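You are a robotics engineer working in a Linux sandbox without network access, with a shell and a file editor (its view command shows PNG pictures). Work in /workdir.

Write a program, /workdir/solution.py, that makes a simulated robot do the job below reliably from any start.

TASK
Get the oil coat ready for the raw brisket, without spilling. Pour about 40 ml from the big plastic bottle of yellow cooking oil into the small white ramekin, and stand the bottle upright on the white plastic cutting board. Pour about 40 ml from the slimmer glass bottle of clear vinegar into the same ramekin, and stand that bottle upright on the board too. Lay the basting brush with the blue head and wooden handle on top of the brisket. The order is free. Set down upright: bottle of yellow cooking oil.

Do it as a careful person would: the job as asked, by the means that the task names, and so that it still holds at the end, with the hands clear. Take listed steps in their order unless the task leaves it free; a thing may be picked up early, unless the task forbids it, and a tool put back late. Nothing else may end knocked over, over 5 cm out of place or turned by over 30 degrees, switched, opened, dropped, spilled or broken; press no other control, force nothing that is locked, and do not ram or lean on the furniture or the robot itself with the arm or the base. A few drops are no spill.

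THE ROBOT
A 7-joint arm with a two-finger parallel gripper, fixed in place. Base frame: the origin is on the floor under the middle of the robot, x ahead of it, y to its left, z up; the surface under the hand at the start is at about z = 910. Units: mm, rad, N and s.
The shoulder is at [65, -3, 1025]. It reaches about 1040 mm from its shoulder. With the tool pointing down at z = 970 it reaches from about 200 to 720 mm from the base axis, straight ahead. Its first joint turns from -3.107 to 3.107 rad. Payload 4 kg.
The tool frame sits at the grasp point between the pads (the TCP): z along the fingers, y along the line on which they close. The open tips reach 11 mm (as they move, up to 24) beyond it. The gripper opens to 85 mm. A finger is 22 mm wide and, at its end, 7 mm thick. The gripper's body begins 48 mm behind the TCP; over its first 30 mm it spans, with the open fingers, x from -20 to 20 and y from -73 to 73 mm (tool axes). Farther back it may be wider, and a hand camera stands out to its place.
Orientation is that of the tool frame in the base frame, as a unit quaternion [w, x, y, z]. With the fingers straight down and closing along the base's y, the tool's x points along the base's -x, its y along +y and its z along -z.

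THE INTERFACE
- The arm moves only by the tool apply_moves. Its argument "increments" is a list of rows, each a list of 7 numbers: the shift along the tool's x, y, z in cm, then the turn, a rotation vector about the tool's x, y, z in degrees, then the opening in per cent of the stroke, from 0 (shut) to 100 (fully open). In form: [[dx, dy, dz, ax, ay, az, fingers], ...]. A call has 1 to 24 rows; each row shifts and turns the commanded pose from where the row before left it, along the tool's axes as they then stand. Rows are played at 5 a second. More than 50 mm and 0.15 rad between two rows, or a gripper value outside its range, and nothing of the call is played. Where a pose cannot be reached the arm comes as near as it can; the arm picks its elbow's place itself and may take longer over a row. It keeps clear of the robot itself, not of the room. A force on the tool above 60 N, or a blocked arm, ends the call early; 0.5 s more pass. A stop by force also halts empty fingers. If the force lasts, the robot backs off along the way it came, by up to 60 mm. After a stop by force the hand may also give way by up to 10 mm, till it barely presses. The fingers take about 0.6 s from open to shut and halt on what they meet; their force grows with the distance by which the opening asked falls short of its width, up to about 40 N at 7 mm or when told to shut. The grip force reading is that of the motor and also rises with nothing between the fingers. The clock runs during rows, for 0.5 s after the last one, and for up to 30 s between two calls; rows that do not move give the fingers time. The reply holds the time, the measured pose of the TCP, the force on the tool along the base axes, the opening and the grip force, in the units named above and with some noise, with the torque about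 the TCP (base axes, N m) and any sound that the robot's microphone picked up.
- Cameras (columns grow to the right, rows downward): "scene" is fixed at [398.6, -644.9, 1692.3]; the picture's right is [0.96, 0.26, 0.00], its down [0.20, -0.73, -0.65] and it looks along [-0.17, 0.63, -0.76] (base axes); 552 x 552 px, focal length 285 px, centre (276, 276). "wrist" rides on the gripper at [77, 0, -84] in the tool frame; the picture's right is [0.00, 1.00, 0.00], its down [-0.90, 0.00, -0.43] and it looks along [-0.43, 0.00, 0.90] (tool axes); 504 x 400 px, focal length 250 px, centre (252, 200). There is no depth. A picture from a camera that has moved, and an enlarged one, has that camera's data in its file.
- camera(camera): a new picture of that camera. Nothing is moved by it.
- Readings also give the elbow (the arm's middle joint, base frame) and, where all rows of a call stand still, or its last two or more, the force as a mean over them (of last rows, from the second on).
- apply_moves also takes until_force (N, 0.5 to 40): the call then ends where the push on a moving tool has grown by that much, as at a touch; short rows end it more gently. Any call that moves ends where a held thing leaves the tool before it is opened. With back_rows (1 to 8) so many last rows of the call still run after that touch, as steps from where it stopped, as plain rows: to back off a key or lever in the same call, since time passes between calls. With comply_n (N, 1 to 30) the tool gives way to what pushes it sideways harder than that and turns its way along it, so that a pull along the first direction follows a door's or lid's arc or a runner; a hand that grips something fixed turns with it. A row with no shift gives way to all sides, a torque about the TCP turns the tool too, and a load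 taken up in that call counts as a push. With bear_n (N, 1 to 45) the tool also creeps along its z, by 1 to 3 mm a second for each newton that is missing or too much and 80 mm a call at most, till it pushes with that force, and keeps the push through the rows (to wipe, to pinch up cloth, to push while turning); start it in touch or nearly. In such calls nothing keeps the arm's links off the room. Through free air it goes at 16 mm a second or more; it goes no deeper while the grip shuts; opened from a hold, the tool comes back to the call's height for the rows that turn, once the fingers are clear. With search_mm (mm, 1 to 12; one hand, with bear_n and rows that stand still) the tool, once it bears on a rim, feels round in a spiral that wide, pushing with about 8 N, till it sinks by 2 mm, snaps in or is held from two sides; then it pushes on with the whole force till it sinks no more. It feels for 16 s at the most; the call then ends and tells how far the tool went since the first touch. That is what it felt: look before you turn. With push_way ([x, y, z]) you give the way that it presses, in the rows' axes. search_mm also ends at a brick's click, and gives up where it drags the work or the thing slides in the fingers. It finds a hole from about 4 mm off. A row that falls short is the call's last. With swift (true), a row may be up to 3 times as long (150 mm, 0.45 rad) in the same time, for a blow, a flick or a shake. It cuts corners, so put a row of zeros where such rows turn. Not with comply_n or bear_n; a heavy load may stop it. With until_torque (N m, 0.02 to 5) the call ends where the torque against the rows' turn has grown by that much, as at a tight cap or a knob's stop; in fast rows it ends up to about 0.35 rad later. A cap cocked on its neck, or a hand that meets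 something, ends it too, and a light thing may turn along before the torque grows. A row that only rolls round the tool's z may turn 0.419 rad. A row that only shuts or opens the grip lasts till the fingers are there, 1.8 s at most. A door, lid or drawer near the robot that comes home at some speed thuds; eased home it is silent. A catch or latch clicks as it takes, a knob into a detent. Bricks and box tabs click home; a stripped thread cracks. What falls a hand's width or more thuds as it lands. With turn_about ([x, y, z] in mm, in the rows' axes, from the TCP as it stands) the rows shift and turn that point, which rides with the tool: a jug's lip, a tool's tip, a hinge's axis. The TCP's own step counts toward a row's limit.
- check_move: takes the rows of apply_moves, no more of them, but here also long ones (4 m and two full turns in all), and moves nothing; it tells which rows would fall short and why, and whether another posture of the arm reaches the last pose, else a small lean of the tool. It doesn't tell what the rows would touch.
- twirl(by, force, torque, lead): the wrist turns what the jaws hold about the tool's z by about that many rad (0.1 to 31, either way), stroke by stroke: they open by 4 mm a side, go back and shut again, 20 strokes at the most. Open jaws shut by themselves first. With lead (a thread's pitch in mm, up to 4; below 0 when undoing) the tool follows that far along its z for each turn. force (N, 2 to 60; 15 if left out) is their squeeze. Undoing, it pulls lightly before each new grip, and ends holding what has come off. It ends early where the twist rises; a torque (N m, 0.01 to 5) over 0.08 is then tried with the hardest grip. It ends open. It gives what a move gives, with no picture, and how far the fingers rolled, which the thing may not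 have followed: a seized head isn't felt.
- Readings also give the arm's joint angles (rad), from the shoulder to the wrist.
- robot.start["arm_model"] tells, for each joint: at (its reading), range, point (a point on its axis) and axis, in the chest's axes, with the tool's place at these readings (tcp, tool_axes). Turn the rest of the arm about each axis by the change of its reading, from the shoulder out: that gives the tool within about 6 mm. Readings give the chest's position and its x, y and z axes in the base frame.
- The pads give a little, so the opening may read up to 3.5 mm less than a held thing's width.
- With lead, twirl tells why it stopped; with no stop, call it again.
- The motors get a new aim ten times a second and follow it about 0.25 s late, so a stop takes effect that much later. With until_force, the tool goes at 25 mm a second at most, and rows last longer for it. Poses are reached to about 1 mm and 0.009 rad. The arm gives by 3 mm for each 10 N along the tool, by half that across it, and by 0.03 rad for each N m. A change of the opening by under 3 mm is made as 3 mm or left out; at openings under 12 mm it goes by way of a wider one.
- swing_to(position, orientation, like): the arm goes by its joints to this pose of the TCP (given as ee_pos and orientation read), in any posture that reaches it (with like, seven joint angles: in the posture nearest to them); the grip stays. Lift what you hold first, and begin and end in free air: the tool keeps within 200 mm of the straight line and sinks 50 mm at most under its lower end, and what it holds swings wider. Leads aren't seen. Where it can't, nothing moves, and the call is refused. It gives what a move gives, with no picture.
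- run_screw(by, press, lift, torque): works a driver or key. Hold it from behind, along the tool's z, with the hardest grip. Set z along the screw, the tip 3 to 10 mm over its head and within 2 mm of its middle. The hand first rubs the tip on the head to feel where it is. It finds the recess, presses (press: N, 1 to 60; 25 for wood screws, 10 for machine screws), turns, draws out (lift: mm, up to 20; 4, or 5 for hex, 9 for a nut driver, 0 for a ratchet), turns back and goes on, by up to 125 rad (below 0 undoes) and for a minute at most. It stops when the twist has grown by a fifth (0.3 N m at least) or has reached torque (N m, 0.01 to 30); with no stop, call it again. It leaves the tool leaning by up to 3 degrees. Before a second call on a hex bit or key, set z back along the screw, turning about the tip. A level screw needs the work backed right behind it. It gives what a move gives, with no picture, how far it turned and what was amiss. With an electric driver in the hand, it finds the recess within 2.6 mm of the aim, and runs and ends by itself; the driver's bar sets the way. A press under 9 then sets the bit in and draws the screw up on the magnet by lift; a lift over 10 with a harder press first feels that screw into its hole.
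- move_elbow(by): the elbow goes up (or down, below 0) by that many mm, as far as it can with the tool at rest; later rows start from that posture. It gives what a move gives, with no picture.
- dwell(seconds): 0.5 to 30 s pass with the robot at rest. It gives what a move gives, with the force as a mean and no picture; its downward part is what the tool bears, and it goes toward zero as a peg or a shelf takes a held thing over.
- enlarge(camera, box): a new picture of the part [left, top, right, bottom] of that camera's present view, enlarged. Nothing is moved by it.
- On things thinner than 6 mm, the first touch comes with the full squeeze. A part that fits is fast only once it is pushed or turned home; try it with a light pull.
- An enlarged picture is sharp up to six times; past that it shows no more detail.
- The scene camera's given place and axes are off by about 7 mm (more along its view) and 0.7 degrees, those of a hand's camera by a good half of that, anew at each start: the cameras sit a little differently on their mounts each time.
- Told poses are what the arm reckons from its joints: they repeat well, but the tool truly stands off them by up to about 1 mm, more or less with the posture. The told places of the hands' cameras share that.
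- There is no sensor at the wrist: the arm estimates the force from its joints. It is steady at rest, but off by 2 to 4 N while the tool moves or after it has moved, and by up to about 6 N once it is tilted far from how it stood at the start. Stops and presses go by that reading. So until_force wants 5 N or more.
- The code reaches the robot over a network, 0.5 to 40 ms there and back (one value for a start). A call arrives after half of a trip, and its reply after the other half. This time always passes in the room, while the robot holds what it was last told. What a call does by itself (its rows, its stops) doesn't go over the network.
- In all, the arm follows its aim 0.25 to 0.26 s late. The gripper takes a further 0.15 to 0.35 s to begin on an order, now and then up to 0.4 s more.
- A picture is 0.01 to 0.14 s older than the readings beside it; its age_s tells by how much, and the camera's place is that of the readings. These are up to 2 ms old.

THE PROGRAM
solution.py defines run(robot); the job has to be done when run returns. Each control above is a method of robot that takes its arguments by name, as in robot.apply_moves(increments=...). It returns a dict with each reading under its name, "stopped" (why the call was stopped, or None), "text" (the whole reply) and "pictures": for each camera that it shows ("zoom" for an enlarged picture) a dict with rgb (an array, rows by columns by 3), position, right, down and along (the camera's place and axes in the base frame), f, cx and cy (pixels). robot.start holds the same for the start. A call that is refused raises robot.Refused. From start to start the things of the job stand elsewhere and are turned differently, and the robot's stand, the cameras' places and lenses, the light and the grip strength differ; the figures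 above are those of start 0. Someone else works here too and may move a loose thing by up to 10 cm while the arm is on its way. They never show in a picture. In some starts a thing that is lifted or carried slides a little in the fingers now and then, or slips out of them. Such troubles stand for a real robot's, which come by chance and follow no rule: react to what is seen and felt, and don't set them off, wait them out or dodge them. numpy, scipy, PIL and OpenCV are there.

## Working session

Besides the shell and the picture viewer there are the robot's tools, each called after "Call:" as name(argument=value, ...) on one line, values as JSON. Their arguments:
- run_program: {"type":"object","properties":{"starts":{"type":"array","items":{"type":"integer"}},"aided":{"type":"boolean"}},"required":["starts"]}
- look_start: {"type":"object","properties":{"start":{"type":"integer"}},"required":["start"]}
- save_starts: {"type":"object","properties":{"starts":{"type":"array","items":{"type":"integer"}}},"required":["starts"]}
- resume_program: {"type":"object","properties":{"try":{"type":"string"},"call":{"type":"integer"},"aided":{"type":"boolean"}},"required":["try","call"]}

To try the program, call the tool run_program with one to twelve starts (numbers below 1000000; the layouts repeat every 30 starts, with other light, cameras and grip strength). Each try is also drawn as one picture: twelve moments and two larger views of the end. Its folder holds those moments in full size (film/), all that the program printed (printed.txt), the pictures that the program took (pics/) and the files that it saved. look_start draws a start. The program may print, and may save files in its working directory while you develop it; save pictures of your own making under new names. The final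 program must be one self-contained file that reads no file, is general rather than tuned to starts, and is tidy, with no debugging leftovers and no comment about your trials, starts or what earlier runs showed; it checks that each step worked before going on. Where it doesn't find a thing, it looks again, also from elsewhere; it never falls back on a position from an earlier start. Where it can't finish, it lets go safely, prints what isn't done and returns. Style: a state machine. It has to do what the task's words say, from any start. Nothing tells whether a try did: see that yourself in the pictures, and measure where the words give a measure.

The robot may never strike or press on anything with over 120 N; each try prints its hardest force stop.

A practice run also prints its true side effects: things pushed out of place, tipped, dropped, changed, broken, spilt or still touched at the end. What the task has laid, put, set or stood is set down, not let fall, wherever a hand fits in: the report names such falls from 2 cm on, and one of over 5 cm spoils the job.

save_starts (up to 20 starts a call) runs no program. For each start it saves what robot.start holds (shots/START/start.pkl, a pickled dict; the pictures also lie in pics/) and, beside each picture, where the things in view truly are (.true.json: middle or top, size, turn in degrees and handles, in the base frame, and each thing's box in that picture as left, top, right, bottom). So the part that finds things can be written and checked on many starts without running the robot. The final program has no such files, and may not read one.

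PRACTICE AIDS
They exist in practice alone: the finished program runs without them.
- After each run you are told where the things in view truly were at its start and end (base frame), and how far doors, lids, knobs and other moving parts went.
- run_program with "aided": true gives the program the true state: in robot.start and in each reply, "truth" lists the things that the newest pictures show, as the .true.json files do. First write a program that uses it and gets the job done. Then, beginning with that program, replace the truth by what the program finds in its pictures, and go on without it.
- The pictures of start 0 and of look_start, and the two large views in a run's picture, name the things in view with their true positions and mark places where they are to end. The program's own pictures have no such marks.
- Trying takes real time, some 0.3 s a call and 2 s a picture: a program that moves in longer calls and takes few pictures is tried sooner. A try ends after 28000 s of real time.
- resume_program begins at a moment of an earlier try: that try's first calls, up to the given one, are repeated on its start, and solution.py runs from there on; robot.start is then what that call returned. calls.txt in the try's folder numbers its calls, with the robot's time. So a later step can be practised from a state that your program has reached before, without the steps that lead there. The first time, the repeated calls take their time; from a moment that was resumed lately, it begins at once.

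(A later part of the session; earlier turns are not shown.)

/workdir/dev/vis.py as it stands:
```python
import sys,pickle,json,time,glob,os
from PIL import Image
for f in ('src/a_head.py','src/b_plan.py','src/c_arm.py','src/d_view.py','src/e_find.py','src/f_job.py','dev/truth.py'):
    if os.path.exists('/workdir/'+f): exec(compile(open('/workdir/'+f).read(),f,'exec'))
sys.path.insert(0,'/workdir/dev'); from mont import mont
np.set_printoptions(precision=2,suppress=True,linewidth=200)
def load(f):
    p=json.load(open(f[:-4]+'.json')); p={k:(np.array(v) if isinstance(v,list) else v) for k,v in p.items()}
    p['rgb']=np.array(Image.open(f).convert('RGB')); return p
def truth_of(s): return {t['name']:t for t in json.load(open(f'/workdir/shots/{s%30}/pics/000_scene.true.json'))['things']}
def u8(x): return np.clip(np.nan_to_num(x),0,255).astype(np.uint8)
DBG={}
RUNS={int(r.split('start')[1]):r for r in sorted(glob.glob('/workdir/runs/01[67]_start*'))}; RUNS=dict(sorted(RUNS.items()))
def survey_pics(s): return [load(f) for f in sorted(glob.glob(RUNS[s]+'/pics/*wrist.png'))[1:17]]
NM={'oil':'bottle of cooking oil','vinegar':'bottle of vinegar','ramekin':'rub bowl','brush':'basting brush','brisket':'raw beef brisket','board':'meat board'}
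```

```bash
cd /workdir; cat src/e_find*; cat dev/log.py; cat dev/lg.sh; cat dev/build.sh
```

```text
# ---------------------------------------------------------------- finding things

def hide_fingers(view):
    """Marks where the open gripper may stand in a wrist picture as not valid."""
    outline = np.array([(74, 20), (125, 20), (190, 90), (300, 140), (300, 300), (0, 300), (0, 135), (102, 135),
                        (100, 115), (74, 80)])
    for side in (-1, 1):
        cv2.fillPoly(view.valid, [(view.centre + outline * [side, 1] * view.f / 250).astype(np.int32)], 0)
    return view


def white_balance(views):
    """Channel gains that make the bright, colourless things (board, ramekin, paper) a light grey."""
    pixels = np.concatenate([view.rgb[::3, ::3][view.valid[::3, ::3] > 0] for view in views])
    low = pixels.min(1)
    bright = pixels[(low > np.percentile(low, 96)) & (low > 0.75 * pixels.max(1))]
    return 200 / np.median(bright, axis=0)


def ramp(value, low, high):
    return np.clip((value - low) / (high - low), 0, 1)


def lightness(rgb):
    return rgb.min(-1) / 200


def white(rgb):
    return ramp(rgb.min(-1), 70, 130) * ramp(rgb.min(-1) / (rgb.max(-1) + 1), 0.72, 0.85)


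def yellow(rgb):
    red, green, blue = np.moveaxis(rgb, -1, 0)
    return ramp(green - blue, 15, 95) * ramp(green / (red + 1), 0.78, 0.88)


def dark_green(rgb):
    red, green, blue = np.moveaxis(rgb + 8, -1, 0)
    return ramp(green / red, 1.0, 1.25) * ramp(blue / green, 1.15, 0.98) * ramp(green, 170, 120)


def blue(rgb):
    return ramp((rgb[..., 2] - np.maximum(rgb[..., 0], rgb[..., 1])) / (rgb[..., 2] + 30), 0.0, 0.25)


def wood(rgb):
    red, green, blue = np.moveaxis(rgb, -1, 0)
    return ramp(red - blue, 12, 50) * ramp(green / (red + 1), 0.6, 0.7) * ramp(green / (red + 1), 0.93, 0.87)


def meat(rgb):
    red, green, blue = np.moveaxis(rgb, -1, 0)
    return ramp(red - green, 8, 20) * ramp(red - green - 2.5 * (green - blue), -5, 5) * ramp(green / (red + 1), 0.25, 0.35)


def box(length, width, middle=0.0):
    return lambda u, v: (np.abs(u - middle) < length / 2) & (np.abs(v) < width / 2)


def ring(inner, outer):
    return lambda u, v: (np.hypot(u, v) >= inner) & (np.hypot(u, v) < outer)


class Chart:
    """The counter seen from above, put together from several views. Arrays are indexed by x, then y."""

    def __init__(self, views, cell, corner=Room.CORNER[:2], size=np.multiply(Room.SHAPE[:2], Room.CELL)):
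        self.views, self.cell, self.corner = views, cell, np.asarray(corner)
        self.shape = tuple(int(side / cell) for side in size)

    def mean(self, colour, height):
        """A colour score on a level plane, averaged over the views; what only few of them see counts less."""
        grid = np.array([[0, self.cell, self.corner[0]], [self.cell, 0, self.corner[1]], [0, 0, 1]])
        total = 0.0
        for view in self.views:
            layers = np.dstack([colour(view.rgb) * view.valid, view.valid]).astype(np.float32)
            total += cv2.warpPerspective(layers, view.homography(COUNTER + height) @ grid, self.shape[::-1],
                                         flags=cv2.INTER_LINEAR | cv2.WARP_INVERSE_MAP)
        return total[..., 0] / (total[..., 1] + 0.7)

    def places(self):
        return self.corner + self.cell * np.moveaxis(np.indices(self.shape), 0, -1)

    def contrast(self, scores, inside, around, reach, yaw=0.0):
        """At each place, the mean score inside a pattern less that around it."""
        steps = np.arange(-(reach // self.cell), reach // self.cell + 1) * self.cell
        u, v, _ = np.moveaxis(np.stack(np.meshgrid(steps, steps, 0, indexing="ij"), -1)[:, :, 0] @ turn(2, yaw), -1, 0)
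        plus = inside(u, v)
        minus = around(u, v) & ~plus
        return cv2.filter2D(scores, -1, plus / plus.sum() - minus / minus.sum(), borderType=cv2.BORDER_CONSTANT)

    def best(self, match, yaws=(0.0,)):
        """(x, y, yaw) where match(yaw) is highest, and that value."""
        peaks = []
        for yaw in yaws:
            scores = match(yaw)
            peaks.append((scores.max(), *(self.corner + self.cell * np.array(np.unravel_index(scores.argmax(), self.shape))), yaw))
        score, *pose = max(peaks)
        return np.array(pose), score


def rounded_box(x, y, yaw, length, width, corner, heights):
    """Points round a level box with rounded corners, at each of the heights."""
    angles = (np.arange(24) + 0.5) * np.pi / 12
    rim = np.sign(heading(angles)) * [length / 2 - corner, width / 2 - corner, 0] + corner * heading(angles)
    return np.vstack([rim @ turn(2, yaw).T + [x, y, z] for z in heights])


def board_shape(x, y, yaw, bleed):
    return rounded_box(x, y, yaw, BOARD_SIZE[0] + 2 * bleed, BOARD_SIZE[1] + 2 * bleed, 15.0,
                       (COUNTER + 3, COUNTER + BOARD_THICKNESS - 1))


def ramekin_shape(x, y, z, bleed=0.0):
    return np.vstack([circle((x, y), radius + bleed, z + height, 60)
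                      for radius, height in ((44.5, 43), (44, 45), (42.3, 46), (41, 1))])


def find_board(views):
    chart = Chart(views, 6.0)
    scores = chart.mean(white, BOARD_THICKNESS)
    return chart.best(lambda yaw: chart.contrast(scores, box(*BOARD_SIZE), box(*(BOARD_SIZE + 60)), 280, yaw),
                      np.radians(np.arange(0, 180, 3)))


def find_ramekin(views):
    chart = Chart(views, 3.0)
    scores = chart.mean(white, RAMEKIN_HEIGHT - 3)
    return chart.best(lambda _: chart.contrast(scores, ring(35, 44), ring(50, 64), 66))


def calibrate(views, board, ramekin):
    """Fits the wrist camera's mount to the outlines of the board and the ramekin, whose sizes and heights are known."""
    images = [lightness(view.rgb) for view in views]

    def model(params):
        for view in views:
            view.set_mount(params[:6])
        shapes = board_shape(*params[6:9], params[11]), ramekin_shape(*params[9:11], COUNTER, params[12])
        return [(view, image, shape) for view, image in zip(views, images) for shape in shapes]

    spread = np.array([3, 3, 5, 0.005, 0.005, 0.005, 10, 10, 0.05, 10, 10, 1, 1])
    params, agree = fit_outlines(model, np.r_[np.zeros(6), board, ramekin[:2], 1.0, 1.0], spread, (18, 9, 5, 3), 0.1)
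    model(params)
    return params[:6], params[6:9], params[9:11], agree


def best_foot(chart, board, match):
    """The foot on the counter or the board where match(height of the foot) is highest, and that value."""
    scores = np.where(on_board(board, chart.places()), match(BOARD_THICKNESS), match(0.0))
    (x, y, _), score = chart.best(lambda _: scores)
    return np.array([x, y, COUNTER + BOARD_THICKNESS * on_board(board, np.array([x, y]))]), score


def find_vinegar(views, board):
    """The foot of the standing vinegar bottle, by the blue ring on its neck; and how sure it is."""
    chart = Chart(views, 2.5)

    def match(base):
        neck = chart.mean(blue, base + VINEGAR.ring_height)
        return np.minimum(chart.contrast(neck, ring(12, 17), ring(0, 9), 18),
                          chart.contrast(neck, ring(12, 17), ring(20, 28), 30))

    return best_foot(chart, board, match)


def find_oil(views, board):
    """The foot of the standing oil bottle, by the green ring over the yellow oil; and how sure it is."""
    chart = Chart(views, 2.5)

    def match(base):
        neck = chart.contrast(chart.mean(dark_green, base + OIL.ring_height), ring(0, 15), ring(20, 30), 32)
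        return np.minimum(neck, chart.contrast(chart.mean(yellow, base + 22), ring(0, 42), ring(65, 85), 86))

    return best_foot(chart, board, match)


def fit_oil(views, foot):
    """The foot and the turn of the square oil bottle, from the outline of the oil in it."""
    images = [yellow(view.rgb) for view in views]

    def model(params):
        x, y, yaw, width, depth = params
        points = rounded_box(x, y, yaw, width, width, 20.0, (foot[2] + 4, foot[2] + depth))
        return [(view, image, points) for view, image in zip(views, images)]

    fits = [fit_outlines(model, [*foot[:2], yaw, 90.0, 40.0], np.array([4, 4, 0.5, 4, 15]), (14, 7, 4), 0.1)
            for yaw in np.radians([0, 30, 60])]
    x, y, yaw = max(fits, key=lambda fit: fit[1])[0][:3]
    return np.array([x, y, foot[2]]), yaw


def find_brush(chart, height, yaws):
    """(x, y, yaw) of the brush's middle, the yaw pointing to its head; and how sure it is."""
    head, handle = chart.mean(blue, height), chart.mean(wood, height)

    def match(yaw):
        blues = chart.contrast(head, box(54, 32, 74), box(82, 60, 74), 125, yaw)
        woods = chart.contrast(handle, box(150, 14, -29), box(174, 44, -29), 125, yaw)
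        return np.sqrt(np.maximum(blues, 0) * np.maximum(woods, 0))

    return chart.best(match, yaws)


def brush_lies_at(views, place, z):
    """Whether the brush's blue head and its handle show about a place on a raised surface."""
    chart = Chart(views, 2.0, place[:2] - 220, (440, 440))
    brush, score = find_brush(chart, z - COUNTER + 8, np.radians(np.arange(0, 360, 4)))
    return score > 0.2 and np.linalg.norm(brush[:2] - place[:2]) < 60


def meat_share(view, place, z):
    """How much of the surface about a place looks like meat."""
    patch = np.array([*place[:2], z]) + np.stack(np.meshgrid(*[np.arange(-50.0, 51, 2)] * 2, 0), -1)[:, :, 0]
    return np.nan_to_num(view.sample(meat(view.rgb), view.project(patch))).mean()


def find_brisket(views):
    """(x, y, yaw) of the middle and long axis of the brisket's top, and how sure it is."""
    chart = Chart(views, 5.0)
    scores = chart.mean(meat, 38.0)
    (x, y, _), score = chart.best(lambda _: chart.contrast(scores, ring(0, 85), ring(170, 220), 220))
    parts, _ = ndimage.label(ndimage.binary_opening(scores > 0.5 * score, iterations=3))
    places = chart.places()
    near = parts[np.hypot(places[..., 0] - x, places[..., 1] - y) < 40].max()
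    if near == 0:
        return np.array([x, y, 0.0]), 0.0
    places = places[ndimage.binary_fill_holes(parts == near)]
    axis = np.linalg.eigh(np.cov(places.T))[1][:, 1]
    return np.array([*places.mean(0), np.arctan2(axis[1], axis[0])]), score


def sweep_heights(view, others):
    """At half size, the height of what each pixel shows: that of the level plane on which other views agree best."""
    def features(view):
        tone, valid = (cv2.resize(image, None, fx=0.5, fy=0.5, interpolation=cv2.INTER_AREA)
                       for image in (np.log(view.rgb + 12), view.valid))
        return np.dstack([tone - 0.7 * cv2.GaussianBlur(tone, (0, 0), 3), valid])

    halve = np.array([[0.5, 0, -0.25], [0, 0.5, -0.25], [0, 0, 1]])
    above = view.position[2] - COUNTER
    heights = np.r_[-COUNTER, -600, -400, -250, -150, -90, -50, -22, above * (1 - 0.981 ** np.arange(52))]
    own, theirs = features(view), [features(other) for other in others]
    costs = []
    for height in heights:
        back = np.linalg.inv(halve @ view.homography(COUNTER + height))
        best = second = 1.0
        for other, image in zip(others, theirs):
            warped = cv2.warpPerspective(image, halve @ other.homography(COUNTER + height) @ back, own.shape[1::-1],
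                                         flags=cv2.INTER_LINEAR | cv2.WARP_INVERSE_MAP)
            unlike = cv2.transform(cv2.absdiff(warped, own), np.array([[1, 1, 1, 30]]) / 3)
            unlike = cv2.GaussianBlur(np.minimum(unlike, 0.15), (0, 0), 1.4)
            best, second = np.minimum(best, unlike), np.minimum(second, np.maximum(best, unlike))
        costs.append((best + second) / 2 + 0.004 * (abs(height) > 15))
    costs = np.array(costs)
    found, least = heights[costs.argmin(0)], costs.min(0)
    higher = np.where(heights[:, None, None] > np.maximum(found, 0) + 40, costs, 1).min(0)
    dark = cv2.resize(lightness(view.rgb), own.shape[1::-1], interpolation=cv2.INTER_AREA) < 0.4
    sure = (least < 0.13) & (own[..., 3] > 0.99) & (dark | (higher > least + 0.013))
    return np.where(sure, found, np.nan).astype(np.float32)


def map_clutter(views, things, board, shoulder):
    """The height of what stands on each cell of the counter, leaving out the things whose shapes are known."""
    chart = Chart(views, Room.CELL)
    grid = np.array([[0, Room.CELL, chart.corner[0]], [Room.CELL, 0, chart.corner[1]], [0, 0, 1]])
    halve = np.array([[0.5, 0, -0.25], [0, 0.5, -0.25], [0, 0, 1]])
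    levels = (np.arange(38) + 0.5) * Room.CELL
    solid = np.zeros((len(levels), *chart.shape))
    for view in views:
        apart = np.array([np.linalg.norm(other.position - view.position) for other in views])
        heights = sweep_heights(view, [views[index] for index in np.argsort(apart) if apart[index] > 60][:6])
        for tiers in things.values():
            points = np.vstack([circle((x, y), radius + 4, z, 12) for x, y, radius, top in tiers for z in (COUNTER, top)])
            if view.depth(points).min() > 15:
                cv2.fillConvexPoly(heights, cv2.convexHull((view.project(points) / 2).astype(np.int32)), np.nan)
        for votes, level in zip(solid, levels):
            seen = cv2.warpPerspective(heights, halve @ view.homography(COUNTER + level) @ grid, chart.shape[::-1],
                                       flags=cv2.INTER_NEAREST | cv2.WARP_INVERSE_MAP, borderValue=np.nan)
            votes += np.where(seen < level, -1, 1.5 * (seen < level + 45))
    places = chart.places()
    open_air = on_board(board, places) | (np.linalg.norm(places - shoulder[:2], axis=-1) < 260)
    for (x, y, radius, _), *_ in things.values():
        open_air |= np.linalg.norm(places - [x, y], axis=-1) < radius + 25
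    solid += np.where(open_air, -1.0, 0.25)
    heights = Room.CELL * np.concatenate([0 * solid[:1], np.cumsum(solid, axis=0)]).argmax(0)
    return ndimage.median_filter(heights, 3)


def surface_height(views, place):
    """The height of a patterned surface about a place: that at which the views' pictures of it are most alike."""
    patch = np.array([*place[:2], 0.0]) + np.stack(np.meshgrid(*[np.arange(-24.0, 25, 3)] * 2, 0), -1)[:, :, 0]
    images = [cv2.GaussianBlur(view.rgb.mean(2), (0, 0), 0.8) for view in views]
    heights, alike = COUNTER + np.arange(10.0, 90.0), []
    seeing = [(view, image) for view, image in zip(views, images) if all(
        np.isfinite(view.sample(image, view.project(patch + z * UP))).all() for z in heights[[0, -1]])]
    if len(seeing) < 2:
        return None
    for z in heights:
        looks = [view.sample(image, view.project(patch + z * UP)) for view, image in seeing]
        alike.append(np.corrcoef([(look - cv2.GaussianBlur(look, (0, 0), 3)).ravel() for look in looks]).mean())
    return heights[np.argmax(alike)]


# ---------------------------------------------------------------- close looks

def find_ring(view, bottle, centre, axes, normal, reach):
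    """The middle of a bottle's ring on a plane through its expected place, or None. The axes have x up the bottle.

    Only the ring's near side is matched, as its top may mirror the light.
    """
    radius, width = bottle.ring_size
    middle, scale = view.project(centre), view.f / view.depth(centre)
    half = int(1.8 * radius * scale)
    _, across, along = (view.position - centre) @ axes
    angles = np.arctan2(across, along) + np.linspace(-1.4, 2 * np.pi - 1.4, 36, endpoint=False)
    lower, upper = (np.int32(16 * (view.project(centre + (radius * heading(angles)[:, ::-1] + [x, 0, 0]) @ axes.T)
                                   - middle + half)) for x in (-width / 2, width / 2))
    band, whole = np.zeros((2, 2 * half + 1, 2 * half + 1), np.uint8)
    cv2.fillPoly(band, [np.vstack([lower[:17], upper[16::-1]])], 1, shift=4)
    cv2.fillConvexPoly(whole, cv2.convexHull(np.vstack([lower, upper])), 1, shift=4)
    around = cv2.dilate(whole, None, iterations=int(3 * scale)) - whole
    scores = cv2.filter2D((dark_green if bottle is OIL else blue)(view.rgb), -1,
                          band / band.sum() - 1.5 * around / around.sum(), borderType=cv2.BORDER_CONSTANT)
    pixels = np.moveaxis(np.indices(scores.shape)[::-1], 0, -1) + 0.5
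    scores[np.linalg.norm(pixels - middle, axis=-1) > reach * scale] = 0
    if scores.max() < 0.15:
        return None
    near = np.linalg.norm(pixels - pixels.reshape(-1, 2)[scores.argmax()], axis=-1) < 6 * scale
    weights = np.maximum(scores - 0.85 * scores.max(), 0) * near
    ray = view.rays(np.tensordot(weights, pixels) / weights.sum())
    return view.position + ray * ((centre - view.position) @ normal) / (ray @ normal)


def fit_ramekin(view, guess, reaches):
    """The middle of the ramekin's foot near a guess, and how well its outline shows."""
    image = np.log(view.rgb.min(2) + 10)
    return fit_outlines(lambda foot: [(view, image, ramekin_shape(*foot))], guess, np.array([8.0, 8.0, 2.0]), reaches, 0.15)


def inner_wall(view, foot, image, heights):
    """An image's values round the ramekin's inner wall, a row for each height; NaN where it is not seen."""
    wall = foot + RAMEKIN_BORE * heading(np.radians(np.arange(0.0, 360.0, 1.5))) + heights[:, None, None] * UP
    sight = view.position - wall
    at_rim = wall + sight * ((foot[2] + RAMEKIN_HEIGHT - wall[..., 2]) / sight[..., 2])[..., None]
    values = view.sample(image, view.project(wall))
    values[(np.linalg.norm((at_rim - foot)[..., :2], axis=-1) > RAMEKIN_BORE - 1) | (view.depth(wall) < 15)] = np.nan
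    return values


def oil_shows(view, foot):
    """Whether a stream or a pool of oil shows in the ramekin."""
    return np.sum(inner_wall(view, foot, yellow(view.rgb), np.arange(1.0, 44.0)) > 0.35) > 15


def wall_profile(view, foot):
    """For heights on the ramekin's inner wall, how clearly a liquid ends there (0 to 1; NaN where it is not seen).

    Under oil the wall looks yellow or olive, and under vinegar a little bluish.
    """
    heights = np.arange(3.0, 36.0, 0.25)
    dryness = inner_wall(view, foot, np.log(view.rgb + 5) @ np.float32([4, -4, 0.6]), heights)
    rise = np.ma.masked_invalid(np.clip((dryness[12:] - dryness[:-12]) / 0.3, -0.33, 1))
    profile = ndimage.gaussian_filter1d(rise.mean(1).filled(0), 1.5)
    return heights[6:-6], np.where(rise.count(1) >= 10, profile, np.nan)


def read_volume(view, foot, last):
    """The ml in the ramekin, which were `last` a moment ago; None where the level does not show."""
    heights, profile = wall_profile(view, foot)
    volumes = ML_PER_MM * (heights - RAMEKIN_FLOOR)
    edges = np.nan_to_num(profile) * (volumes > last - 20) * (volumes < last + 45)
    if edges.max() < 0.3:
        return 0.0 if last < 8 and np.isfinite(profile[volumes > 15]).all() else None
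    parts, count = ndimage.label(edges > max(0.29, 0.55 * edges.max()))
    top = parts == count
    return max(0.0, np.average(volumes[top], weights=edges[top] - 0.25))


# ---- dev logging
import time as _time, pickle as _pickle
_D=[]
np.set_printoptions(precision=1,suppress=True,linewidth=200)
_NM={'oil':'bottle of cooking oil','vinegar':'bottle of vinegar','ramekin':'rub bowl','brush':'basting brush','brisket':'raw beef brisket','board':'meat board'}
_T={}; _K={}; Job.MOST_TROUBLES=3; _J=[]; _F=open('log.txt','w')
def _p(*a): print(*a,file=_F,flush=True)
def _note(truth):
    for t in truth or []:
        c=np.array(t.get('centre',t.get('top')),float); old=_T.get(t['name']); j=_J[0]
        held=j.hold is not None and _NM[j.hold.bottle.name]==t['name'] or (j.brush_held is not None and t['name']==_NM['brush'])
        if old is not None and t['name'] in _NM.values() and not held and np.linalg.norm(c-old['c'])>3: _p('   TRUTH',t['name'],old['c'],'->',c,'tilt',t.get('tilt'),'at',j.arm.time)
        _T[t['name']]=dict(t,c=c)
def _err(n,p):
    t=_T.get(_NM[n]); return None if t is None or p is None else np.asarray(p)[:2]-t['c'][:2]
def _look(self):
    r=self.robot.camera(camera='wrist'); _note(r.get('truth'))
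    _D.append(dict(t=self.arm.time,tcp=self.arm.tcp,axes=self.arm.axes,mount=self.mount,balance=self.balance,state=_K.get('state'),bottle=self.hold and self.hold.bottle.name,ramekin=self.ramekin,truth={n:(t['c'],t.get('yaw'),t.get('tilt')) for n,t in _T.items() if n in _NM.values()})); _pickle.dump(_D,open('looks.pkl','wb'))
    return View(r['pictures']['wrist'],self.mount,self.balance)
Job.look=_look
def _wrap(owner,name,after):
    get=owner.get if isinstance(owner,dict) else lambda n:getattr(owner,n); f=get(name)
    def g(*a,**k):
        t0=_time.process_time(); r=f(*a,**k); after(a,r,round(_time.process_time()-t0,1)); return r
    if isinstance(owner,dict): owner[name]=g
    else: setattr(owner,name,g)
def _state(n):
    f=getattr(Job,n)
    def g(self):
        if not _J: _J.append(self); _note(self.robot.start.get('truth'))
        _K['state']=n; _p('==',n,self.arm.time,'cpu',round(_time.process_time()))
        try: return f(self)
        except Exception as e: _p('!!',n,repr(e),self.arm.time); raise
    setattr(Job,n,g)
for _n in ('survey','choose','grasp','pour','stand','pick_brush','lay_brush','recover'): _state(_n)
_G=globals(); _r=lambda x:None if x is None else round(float(x),2)
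for _n in ('find_board','find_ramekin','find_oil','find_vinegar','find_brush','find_brisket'): _wrap(_G,_n,lambda a,r,t,n=_n:_p('  ',n,r[0],_r(r[1]),'cpu',t))
_wrap(_G,'calibrate',lambda a,r,t:_p('   mount',r[0][:3],np.degrees(r[0][3:])*10,_r(r[3])))
_wrap(_G,'find_ring',lambda a,r,t:a[5]>26 and _p('   ring',None if r is None else a[3].T@(r-a[2]),'vs truth',None if r is None or _err(a[1].name,r) is None else a[3].T@np.r_[_err(a[1].name,r),0]))
_wrap(_G,'fit_ramekin',lambda a,r,t:(_K.update(agree=_r(r[1])),len(a[2])>2 and _p('   ramekin',r[0]-a[1],_r(r[1]),'vs truth',_err('ramekin',r[0]))))
_wrap(_G,'read_volume',lambda a,r,t:_p('   t',_J[0].arm.time,'tilt',_r(np.degrees(np.arccos(_J[0].arm.axes[2,0]))),'ml',_r(r),'peak',_r(np.nanmax(np.r_[0,wall_profile(*a[:2])[1]])),'gap',_J[0].arm.gap,'ring',_J[0].hold.ring,'ram',a[1]-_J[0].ramekin,_K['agree']))
_wrap(Job,'find_things',lambda a,r,t:_p('   errors',*[(n,_err(n,p)) for n,p in (('board',a[0].board),('ramekin',a[0].ramekin),('oil',a[0].feet.get(OIL)),('vinegar',a[0].feet.get(VINEGAR)),('brush',a[0].brush))],'brisket',a[0].brisket,'laid',a[0].brush_laid,'cpu',t))
def _hold(a,r,t):
    j=a[0]; tr=_T.get(_NM[j.hold.bottle.name])
    if isinstance(j.hold,NeckHold): _p('   neck hold gap',j.arm.gap,'mid',j.hold.point(j.hold.bottle.height/2),'true',None if tr is None else (j.arm.axes.T@(tr['c']-j.arm.tcp),tr.get('tilt')))
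    elif abs(j.arm.axes[2,0])>0.36: _p('   hold ring',j.hold.ring,'bias',j.hold.bias,'gap',j.arm.gap,'mid',j.hold.point(j.hold.bottle.height/2),'true',None if tr is None else (j.arm.axes.T@(tr['c']-j.arm.tcp),tr.get('tilt')))
_wrap(Job,'check_hold',_hold)
_wrap(Arm,'fingers',lambda a,r,t:_p('   fingers',a[1],'gap',a[0].gap,'tcp',a[0].tcp,'t',a[0].time))
_wrap(Arm,'swing',lambda a,r,t:_p('   swing',np.round(a[1],2).tolist(),'off',round(np.abs(a[0].joints-a[1]).max(),2),'t',a[0].time))
_wrap(Arm,'play',lambda a,r,t:r and _p('   touch',a[0].tcp,a[0].force))
_wrap(Planner,'grip',lambda a,r,t:_p('   grip',a[1].bottle.name,np.degrees(a[1].pitch).round(),None if r is None else np.degrees(r).round(),'least',a[4],'cpu',t))
_wrap(Planner,'pour_route',lambda a,r,t:r[0] is not None and _p('   pour az',np.degrees([r[0].azimuth,r[0].pitch]),r[0].side,r[0].height,'gap',a[0].pour_clearance([r[0]]),'legs',len(r[1])-1,'cpu',t))
_wrap(Planner,'stand_route',lambda a,r,t:r[0] is not None and _p('   stand',r[0],np.degrees(r[1][-1,3]).round(),'legs',len(r[1])-1,'cpu',t))
_wrap(Planner,'brush_grip',lambda a,r,t:_p('   brush grip',r and (r[0],np.round(r[1][:,2],2).tolist()),'cpu',t))
_wrap(Planner,'brush_lay',lambda a,r,t:_p('   brush lay',r and (r[0],np.round(r[1][:,2],2).tolist()),'cpu',t))
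_wrap(Room,'set_clutter',lambda a,r,t:np.save('clutter.npy',a[1]))
_wrap(_G,'meat_share',lambda a,r,t:_p('   meat',_r(r)))
#!/bin/bash
# compact log: drops finder lines, swings and dosing lines without change
grep -v "find_\|   swing" $1/log.txt | sed 's/array(//g;s/np.float64//g' | awk '/^   t /{k=$6; if(k==last|| (k!="None" && last!="None" && (k-last<0.7&&last-k<0.7))){skip++; next}; last=k; print substr($0,1,130); next} {last="x"; print}' | cut -c1-${2:-190}
#!/bin/bash
cd /workdir; python3 - "$@" <<'P'
import sys
parts=[open(f'src/{n}.py').read().strip('\n') for n in ('a_head','b_plan','c_arm','d_view','e_find','f_job')]
s='\n\n\n'.join(parts)+'\n'
for extra in sys.argv[1:]: s+=open(f'dev/{extra}.py').read()
open('solution.py','w').write(s)
P
python3 -m py_compile solution.py && wc -l solution.py
```

```bash
cd /workdir; ls runs | tail -12; dev/lg.sh runs/025_start19 170 | head -120
```

```text
018_start13
018_start3
019_start25
019_start3
020_start3
021_start3
022_start3
023_start3
024_start25
024_start3
025_start19
025_start2
== survey 0.0 cpu 1
   mount [ 2.8 -2.9 -2.3] [ 5.1 -1.5 -0.1] 0.81
   errors ('board', [2.7, 1.7])) ('ramekin', [ 1.7, -1.7])) ('oil', [ 0.4, -1.8])) ('vinegar', [1.5, 1. ])) ('brush', [2., 0.])) brisket ([ 590.1, -227.9,    2.8]), (951.
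== choose 39.6 cpu 12
   grip oil 0.0 None least 4.0 cpu 0.5
   grip oil 0.0 None least 4.0 cpu 0.5
   stand [452.8 544.7 921. ] 60.0 legs 2 cpu 0.8
   grip oil 45.0 10.0 least 4.0 cpu 0.8
== grasp 39.6 cpu 28
   ring [ 0.  -0.4  4.9] vs truth [0.  1.4 5.1]
   ring [ 0.   0.7 -1.8] vs truth [0.  2.1 3.3]
   fingers 0 gap 29.2 tcp [ 441.6  130.6 1199. ] t 79.8
   neck hold gap 28.8 mid [-96.6   0.  105.6] true ([-102.5,    0.2,  104.5]), 0)
== stand 81.2 cpu 29
   stand [498.8 544.6 921. ] 25.0 legs 3 cpu 1.0
   neck hold gap 28.8 mid [-96.6   0.  105.6] true ([-104.2,    0.3,  103.7]), 1)
   touch [ 492.3  541.3 1211.3] [ 0.  -1.1 -0.5]
   touch [ 493.1  541.6 1211.6] [ 0.  -0.9  0.6]
   fingers 82.3529411764706 gap 70.0 tcp [ 493.1  542.1 1211.4] t 95.2
   TRUTH bottle of cooking oil [ 493.  542. 1090.] -> [ 492.  541. 1064.] tilt 0 at 99.9
   ring [ 0.   2.9 -1.6] vs truth [0.  2.  5.1]
== choose 99.9 cpu 30
   pour az [65.  7.] 1 112.0 gap [31.3] legs 3 cpu 0.6
   grip oil 0.0 115.0 least 4.0 cpu 1.4
== grasp 99.9 cpu 31
   ring [ 0.  -8.9 10.7] vs truth [ 0.  -3.8  8.7]
   ring [ 5.1  1.3 -0. ] vs truth [ 0.  -2.5  8.7]
   ring [ 3.1  0.1 -0. ] vs truth [ 0.  -2.4  8.7]
   touch [ 487.4  545.1 1141.4] [ 6.2  0.2 -1.6]
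   touch [ 488.   545.3 1135.9] [ 3.5  0.6 -0.4]
   touch [ 487.8  544.8 1135.9] [ 5.6 -0.2 -0.1]
   fingers 0 gap 82.0 tcp [ 487.7  545.  1136.7] t 122.5
   TRUTH bottle of cooking oil [ 492.  541. 1064.] -> [ 491.  545. 1064.] tilt 0 at 122.5
   hold ring [57.4  0.1  3. ] bias [ 7.7  2.3 -0. ] gap 82.0 mid [-73.6  -0.1   3. ] true ([-71.9,   3.9,  -1.9]), 0)
== pour 123.8 cpu 32
   pour az [60.  7.] 1 100.0 gap [21.4] legs 2 cpu 0.2
   hold ring [55.4 -2.   3. ] bias [ 7.7  2.3 -0. ] gap 81.2 mid [-75.6   1.4   3. ] true ([-68.8,   6.3,  -3.2]), 63)
   ramekin [ 0.4 -0.7  4.8] 1.0 vs truth [ 2.  -2.4]
   t 154.2 tilt 98.82 ml 16.78 peak 0.67 gap 81.2 ring [55.4 -2.6  3. ] ram [-3.  -5.7  3.6] 0.98
   t 155.1 tilt 98.84 ml 23.21 peak 0.81 gap 81.2 ring [55.4 -2.7  3. ] ram [-3.1 -5.8  3.6] 0.98
   t 158.7 tilt 93.97 ml 33.38 peak 1.0 gap 81.2 ring [55.2 -2.6  3. ] ram [-2.9 -5.7  4. ] 1.0
   t 163.7 tilt 99.05 ml 37.16 peak 0.97 gap 81.2 ring [55.6 -2.7  3. ] ram [-3.  -5.7  3.5] 1.0
   t 167.1 tilt 94.42 ml 41.03 peak 1.0 gap 81.2 ring [55.5 -2.6  3. ] ram [-2.8 -5.5  4.2] 1.0
== stand 171.6 cpu 35
   stand [498.8 544.6 921. ] 115.0 legs 2 cpu 0.7
   hold ring [55.2 -3.5  3. ] bias [ 7.7  2.3 -0. ] gap 81.2 mid [-75.7   2.4   3. ] true ([-74.3,   5.2,  -1.1]), 2)
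   touch [ 499.2  542.7 1138.5] [ 3.4  0.5 -0.5]
   fingers 100.0 gap 85.2 tcp [ 500.1  543.4 1138.8] t 187.8
   TRUTH bottle of cooking oil [ 504.  545. 1094.] -> [ 502.  542. 1064.] tilt 0 at 192.4
   ring [ 0.  -2.4  2.6] vs truth [ 0.  -4.1  8.4]
== choose 192.4 cpu 36
   pour az [65. 25.] 1 100.0 gap [27.8] legs 2 cpu 0.1
   grip vinegar 0.0 80.0 least 4.0 cpu 1.0
== grasp 192.4 cpu 38
   ring [ 0.  -4.6  6.7] vs truth [ 0.  -3.3  7.9]
   ring [10.5  3.6 -0. ] vs truth [0.  0.3 7.9]
   ring [10.7 -0.1 -0. ] vs truth [0.  0.1 7.9]
   fingers 0 gap 64.8 tcp [ 412.   264.4 1036.6] t 205.2
   hold ring [89.2 -1.  -2. ] bias [ 4.8  3.7 -0. ] gap 64.8 mid [-11.3  -0.1  -2. ] true ([-10.3,   2.8, -10. ]), 0)
== pour 206.6 cpu 38
   pour az [65. 25.] 1 100.0 gap [27.8] legs 2 cpu 0.1
!! pour Trouble("the vinegar's neck is not where it should be in the hand") 212.9
== recover 212.9 cpu 38
== stand 212.9 cpu 38
   stand [385.4 364.8 921. ] 105.0 legs 1 cpu 0.5
   hold ring [89.1 -1.3 -2. ] bias [ 4.8  3.7 -0. ] gap 64.8 mid [-11.4  -0.1  -2. ] true ([-10.3,   3. ,  -9.3]), 0)
   touch [ 383.7  366.7 1048. ] [ 5.2  2.3 -3.7]
   fingers 100.0 gap 85.2 tcp [ 384.7  366.6 1047.8] t 224.9
   TRUTH bottle of vinegar [ 390.  359. 1069.] -> [ 388.  357. 1037.] tilt 0 at 229.8
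   ring [ 0.  -3.  -0.7] vs truth [ 0.  -4.2  7.6]
== survey 229.8 cpu 39
   mount [ 3.4 -2.8 -1.8] [ 5.2 -1.4 -0.4] 0.83
   errors ('board', [3. , 1.1])) ('ramekin', [ 1.7, -2.1])) ('oil', [5. , 5.4])) ('vinegar', [2. , 0.5])) ('brush', [2., 0.])) brisket ([ 589.6, -228.5,    2.8]), (951.0)
== choose 276.6 cpu 48
   pour az [65. 25.] 1 100.0 gap [27.8] legs 1 cpu 0.0
   grip vinegar 0.0 100.0 least 4.0 cpu 0.7
== grasp 276.6 cpu 59
   ring [ 0.  -5.7  9.1] vs truth [ 0.  -3.7  9.2]
   ring [ 9.8  3.8 -0. ] vs truth [0.  0.1 9.2]
   ring [10.7 -0.1 -0. ] vs truth [0.  0.  9.2]
   fingers 0 gap 64.0 tcp [ 385.7  368.6 1047.4] t 317.6
!! grasp Trouble("the vinegar's neck is not where it should be in the hand") 317.6
== recover 317.6 cpu 60
   fingers 100 gap 85.2 tcp [ 385.7  368.6 1047.4] t 319.2
== survey 324.5 cpu 60
   mount [ 4.1 -2.9 -1.8] [ 5.6 -0.3 -1.1] 0.84
   errors ('board', [2.6, 0. ])) ('ramekin', [ 1.2, -1.8])) ('oil', [4.3, 4.8])) ('vinegar', [ 3.5, -0.5])) ('brush', [2., 0.])) brisket ([ 589.3, -228.6,    2.8]), (952.
== choose 372.9 cpu 70
   pour az [65. 25.] 1 100.0 gap [27.8] legs 1 cpu 0.1
   grip vinegar 0.0 100.0 least 4.0 cpu 0.8
== grasp 372.9 cpu 81
   ring [ 0.  -7.1  9.5] vs truth [ 0.  -3.7  8.4]
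   ring [ 9.7  4.2 -0. ] vs truth [0.  0.5 8.4]
   ring [10.5 -0.1 -0. ] vs truth [0.  0.3 8.4]
   fingers 0 gap 64.0 tcp [ 386.8  368.4 1047.9] t 411.6
   hold ring [88.5 -0.  -2. ] bias [4.8 3.9 0. ] gap 64.0 mid [-12.  -0.  -2.] true ([-10.4,   2.5,  -9.7]), 1)
== pour 413.0 cpu 81
   pour az [65. 25.] 1 100.0 gap [27.8] legs 1 cpu 0.0
!! pour Trouble("the vinegar's neck is not where it should be in the hand") 419.8
== recover 419.8 cpu 82
== stand 419.8 cpu 82
   stand [385.4 426.7 921. ] 110.0 legs 2 cpu 0.6
   touch [ 384.1  428.9 1047.9] [ 2.6  1.5 -4.1]
   fingers 100.0 gap 85.2 tcp [ 384.1  428.9 1047.9] t 433.5
   TRUTH bottle of vinegar [ 391.  421. 1069.] -> [ 389.  420. 1037.] tilt 0 at 438.4
   ring [ 0.  -1.2 -1.4] vs truth [ 0.  -2.7  6.6]
== survey 438.4 cpu 83
   mount [ 3.3 -2.5 -3.4] [ 4.4 -1.3 -0.8] 0.83
   errors ('board', [3.2, 1.1])) ('ramekin', [ 1.7, -1.8])) ('oil', [5.3, 6.3])) ('vinegar', [3.5, 2.5])) ('brush', [2., 0.])) brisket ([ 589.8, -228. ,    2.8]), (952.0)
== choose 482.3 cpu 91
```

```bash
cd /workdir; cat dev/over.py; cat dev/picat.py; cat runs/025_start19/printed.txt | head -40; ls runs/025_start19
```

```text
exec(open('/workdir/dev/vis.py').read())
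from picat import cams
run=sys.argv[1]; D=pickle.load(open(run+'/looks.pkl','rb')); C=cams(run); ims=[]
for a in sys.argv[2:]:
    i=int(np.argmin([abs(t-float(a)) for t,f in C])); d=D[i]; v=View(load(C[i][1]),D[max(i,20)]['mount'],D[max(i,20)]['balance']); T=d['truth']; im=cv2.resize(u8(v.rgb),None,fx=1.6,fy=1.6,interpolation=cv2.INTER_CUBIC)
    pts=[circle(T['rub bowl'][0],44,955)]; b=T['meat board']; c=rounded_box(*b[0][:2],np.radians(b[1]),380,260,15,(921,)); pts+=[c+(np.roll(c,1,0)-c)*k for k in np.linspace(0,1,15)]
    for bt in (OIL,VINEGAR):
        c=T[NM[bt.name]][0]; pts+=[circle(c,bt.ring_size[0],c[2]-bt.height/2+bt.ring_height,16)]
    c=T[NM['vinegar']][0]; pts+=[circle(c,33,c[2]-115,24)]
    for p in np.vstack(pts):
        if v.depth(p)>20: cv2.circle(im,tuple(np.int32(1.6*v.project(p)).tolist()),1,(255,0,0),-1)
    ims.append(im)
mont(ims,2,scale=1)
import sys,glob
def cams(run):
    t=[float(l.split()[1]) for l in open(run+'/calls.txt') if l.split()[-1]=='camera']
    f=sorted(glob.glob(run+'/pics/*.png'),key=lambda f:int(f.split('/')[-1].split('_')[0]))[2:]
    assert len(t)==len(f),(len(t),len(f))
    return list(zip(t,f))
def picat(run,t): return min(cams(run),key=lambda c:abs(c[0]-t))[1]
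if __name__=='__main__': print(*[picat(sys.argv[1],float(t)) for t in sys.argv[2:]])
poured 41 ml of oil
POUR: the vinegar's neck is not where it should be in the hand
GRASP: the vinegar's neck is not where it should be in the hand
POUR: the vinegar's neck is not where it should be in the hand
setting down with care: the vinegar's neck is not where it should be in the hand
Not done: pour the vinegar; lay the brush on the brisket
calls.txt
clutter.npy
film
film.png
log.txt
looks.pkl
pics
printed.txt
solution.py
```

```bash
cd /workdir; cat dev/vis.py; cat dev/t26.py; cat dev/ba.py; grep -n camera runs/025_start19/calls.txt | awk '{print $2}' | tr '\n' ' ' | cut -c1-1500; cat runs/025_start19/pics/000_wrist.json
```

```text
import sys,pickle,json,time,glob,os
from PIL import Image
for f in ('src/a_head.py','src/b_plan.py','src/c_arm.py','src/d_view.py','src/e_find.py','src/f_job.py','dev/truth.py'):
    if os.path.exists('/workdir/'+f): exec(compile(open('/workdir/'+f).read(),f,'exec'))
sys.path.insert(0,'/workdir/dev'); from mont import mont
np.set_printoptions(precision=2,suppress=True,linewidth=200)
def load(f):
    p=json.load(open(f[:-4]+'.json')); p={k:(np.array(v) if isinstance(v,list) else v) for k,v in p.items()}
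    p['rgb']=np.array(Image.open(f).convert('RGB')); return p
def truth_of(s): return {t['name']:t for t in json.load(open(f'/workdir/shots/{s%30}/pics/000_scene.true.json'))['things']}
def u8(x): return np.clip(np.nan_to_num(x),0,255).astype(np.uint8)
DBG={}
RUNS={int(r.split('start')[1]):r for r in sorted(glob.glob('/workdir/runs/01[67]_start*'))}; RUNS=dict(sorted(RUNS.items()))
def survey_pics(s): return [load(f) for f in sorted(glob.glob(RUNS[s]+'/pics/*wrist.png'))[1:17]]
NM={'oil':'bottle of cooking oil','vinegar':'bottle of vinegar','ramekin':'rub bowl','brush':'basting brush','brisket':'raw beef brisket','board':'meat board'}
exec(open('/workdir/dev/vis.py').read())
from picat import cams
MT={'024_start3':[-2.37,-.03,-6.29,-.16,.04,.32],'024_start25':[.84,-2.77,.65,.22,.24,-.07],'025_start19':[.8,-2.81,-1.39,.32,-.33,.1],'025_start2':[1.04,1.1,.92,-.49,-.37,.05]}
ims=[]
for r,m in MT.items():
    run='runs/'+r; C=cams(run); D=pickle.load(open(run+'/looks.pkl','rb')); P=[load(f) for t,f in C[:20]]
    a=np.percentile([p['rgb'] for p in P],85,axis=0); v=View(P[5],np.r_[m[:3],np.radians(m[3:])]); im=cv2.resize(u8(255*(a/255)**.7),None,fx=1.6,fy=1.6); d=D[5]
    for x in (-11,11):
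        for y in (-42.5,42.5):
            for z in (11,-26): cv2.circle(im,tuple(np.int32(1.6*v.project(d['tcp']+d['axes']@[x,y,z])).tolist()),2,(255,0,0),-1)
    cv2.putText(im,r,(300,300),0,.7,(255,0,0),2); ims.append(im[270:]); print(r,P[5]['f'],P[5]['cx'],P[5]['cy'],d['axes'].T@(P[5]['position']-d['tcp']),d['axes'].T@P[5]['along'])
mont(ims,2,scale=1)
exec(open('/workdir/dev/vis.py').read())
from picat import cams
def tracks(views):
    sift=cv2.SIFT_create(1500,contrastThreshold=0.02); F=[]
    for v in views:
        k,d=sift.detectAndCompute(u8(255*(v.rgb.mean(2)/255)**0.7),cv2.erode(v.valid.astype(np.uint8),None,iterations=4)); F.append((np.array([p.pt for p in k])+0.25,d))
    M=[]; bf=cv2.BFMatcher()
    for i,a in enumerate(views):
        for j,b in enumerate(views[:i]):
            if np.linalg.norm(a.position-b.position)<330:
                for m,n in bf.knnMatch(F[i][1],F[j][1],k=2):
                    if m.distance<0.7*n.distance: M.append((i,j,*F[i][0][m.queryIdx],*F[j][0][m.trainIdx]))
    return np.array(M)
def geom(views,M,p):
    for v in views: v.set_mount(p[:6])
    P=np.array([v.position for v in views]); Ax=np.array([v.axes for v in views]); I,J=M[:,0].astype(int),M[:,1].astype(int)
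    def ray(K,px):
        fl=(px-[252,200])/250/(1+p[6]); fl=fl*(1+p[7]*(fl**2).sum(1,keepdims=True)); r=np.einsum('ni,nij->nj',np.c_[fl,np.ones(len(fl))],Ax[K]); return r/np.linalg.norm(r,axis=1,keepdims=True)
    a,b=ray(I,M[:,2:4]),ray(J,M[:,4:6]); t=P[J]-P[I]; n=np.cross(a,b); e=(n*t).sum(1)/np.sqrt((np.cross(t,a)**2).sum(1)+(np.cross(t,b)**2).sum(1))*250
    s=(np.cross(t,b)*n).sum(1)/(n*n).sum(1); return e,P[I]+a*s[:,None],s
if __name__=='__main__':
  for run in sys.argv[1:]:
    C=cams(run); D=pickle.load(open(run+'/looks.pkl','rb')); t0=time.process_time(); views=[hide_fingers(View(load(f))) for t,f in C[:20]]; M=tracks(views); print(run,len(M),'cpu',round(time.process_time()-t0,1),'used mount',D[20]['mount'][:3],np.degrees(D[20]['mount'][3:]))
    e,X,s=geom(views,M,np.zeros(8)); M=M[(abs(e)<6)&(s>100)&(s<2500)]
    for free in (6,7,8):
        sp=np.array([5,5,7,.007,.007,.007,.05,.05]); sp[free:]=1e-7
        def res(p):
            e=geom(views,M,p)[0]/0.4; return np.r_[np.sign(e)*np.sqrt(np.log1p(e**2)),p/sp]
        r=optimize.least_squares(res,np.zeros(8),x_scale=sp); p=r.x; e,X,s=geom(views,M,p); sd=np.sqrt(np.diag(np.linalg.inv(r.jac.T@r.jac)))
        z=X[(abs(e)<1)&(abs(X[:,2]-915)<30),2]; h,b=np.histogram(z,np.arange(885,946,3.))
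        print(' ',p[:3],np.degrees(p[3:6]),'f%% %.2f k1 %.4f'%(100*p[6],p[7]),'cost %.0f med %.2f'%(r.cost,np.median(abs(e))),'sd',sd[:3],'z mode',b[h.argmax()]+1.5,h.max())
6.2 7.6 9.0 10.5 11.9 13.3 14.7 16.1 17.5 18.9 20.3 21.8 27.5 29.8 31.6 33.5 34.7 36.1 37.8 39.7 74.4 76.2 81.2 87.4 99.9 110.2 112.2 113.8 122.5 123.9 132.6 137.6 138.5 139.3 140.1 141.0 141.8 142.7 143.5 144.4 145.2 146.1 146.9 147.7 148.5 149.3 150.1 150.9 151.8 152.6 153.4 154.2 155.1 158.7 159.5 160.3 161.2 162.0 162.9 163.7 167.1 167.9 168.8 180.8 192.4 197.7 200.4 202.0 205.3 206.6 211.3 218.2 229.8 244.1 245.5 246.9 248.3 249.7 251.2 252.6 253.8 255.2 256.6 258.0 259.4 265.1 266.3 268.7 270.6 271.9 273.1 274.7 276.6 309.5 312.3 313.8 317.6 338.6 340.0 341.4 342.8 344.3 345.6 347.0 348.5 350.1 351.4 352.8 354.4 360.3 362.6 364.4 366.4 368.5 369.7 371.3 372.9 404.2 407.0 408.5 411.6 413.0 418.3 426.7 438.4 449.3 450.8 452.2 453.6 455.0 456.5 457.9 459.3 460.9 462.2 463.8 465.2 470.9 472.5 474.9 476.8 478.1 479.3 480.7 482.4 
{"position": [233.8, 209.3, 1258.9], "right": [0.0005, 1.0, 0.0042], "down": [0.9004, -0.0022, 0.4351], "along": [0.4351, 0.0035, -0.9004], "f": 249.5, "cx": 252.0, "cy": 200.0, "age_s": 0.045}
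```

```bash
cd /workdir; python3 dev/over.py runs/025_start19 20 199 201 203 && echo ok
```

```text
ok
```

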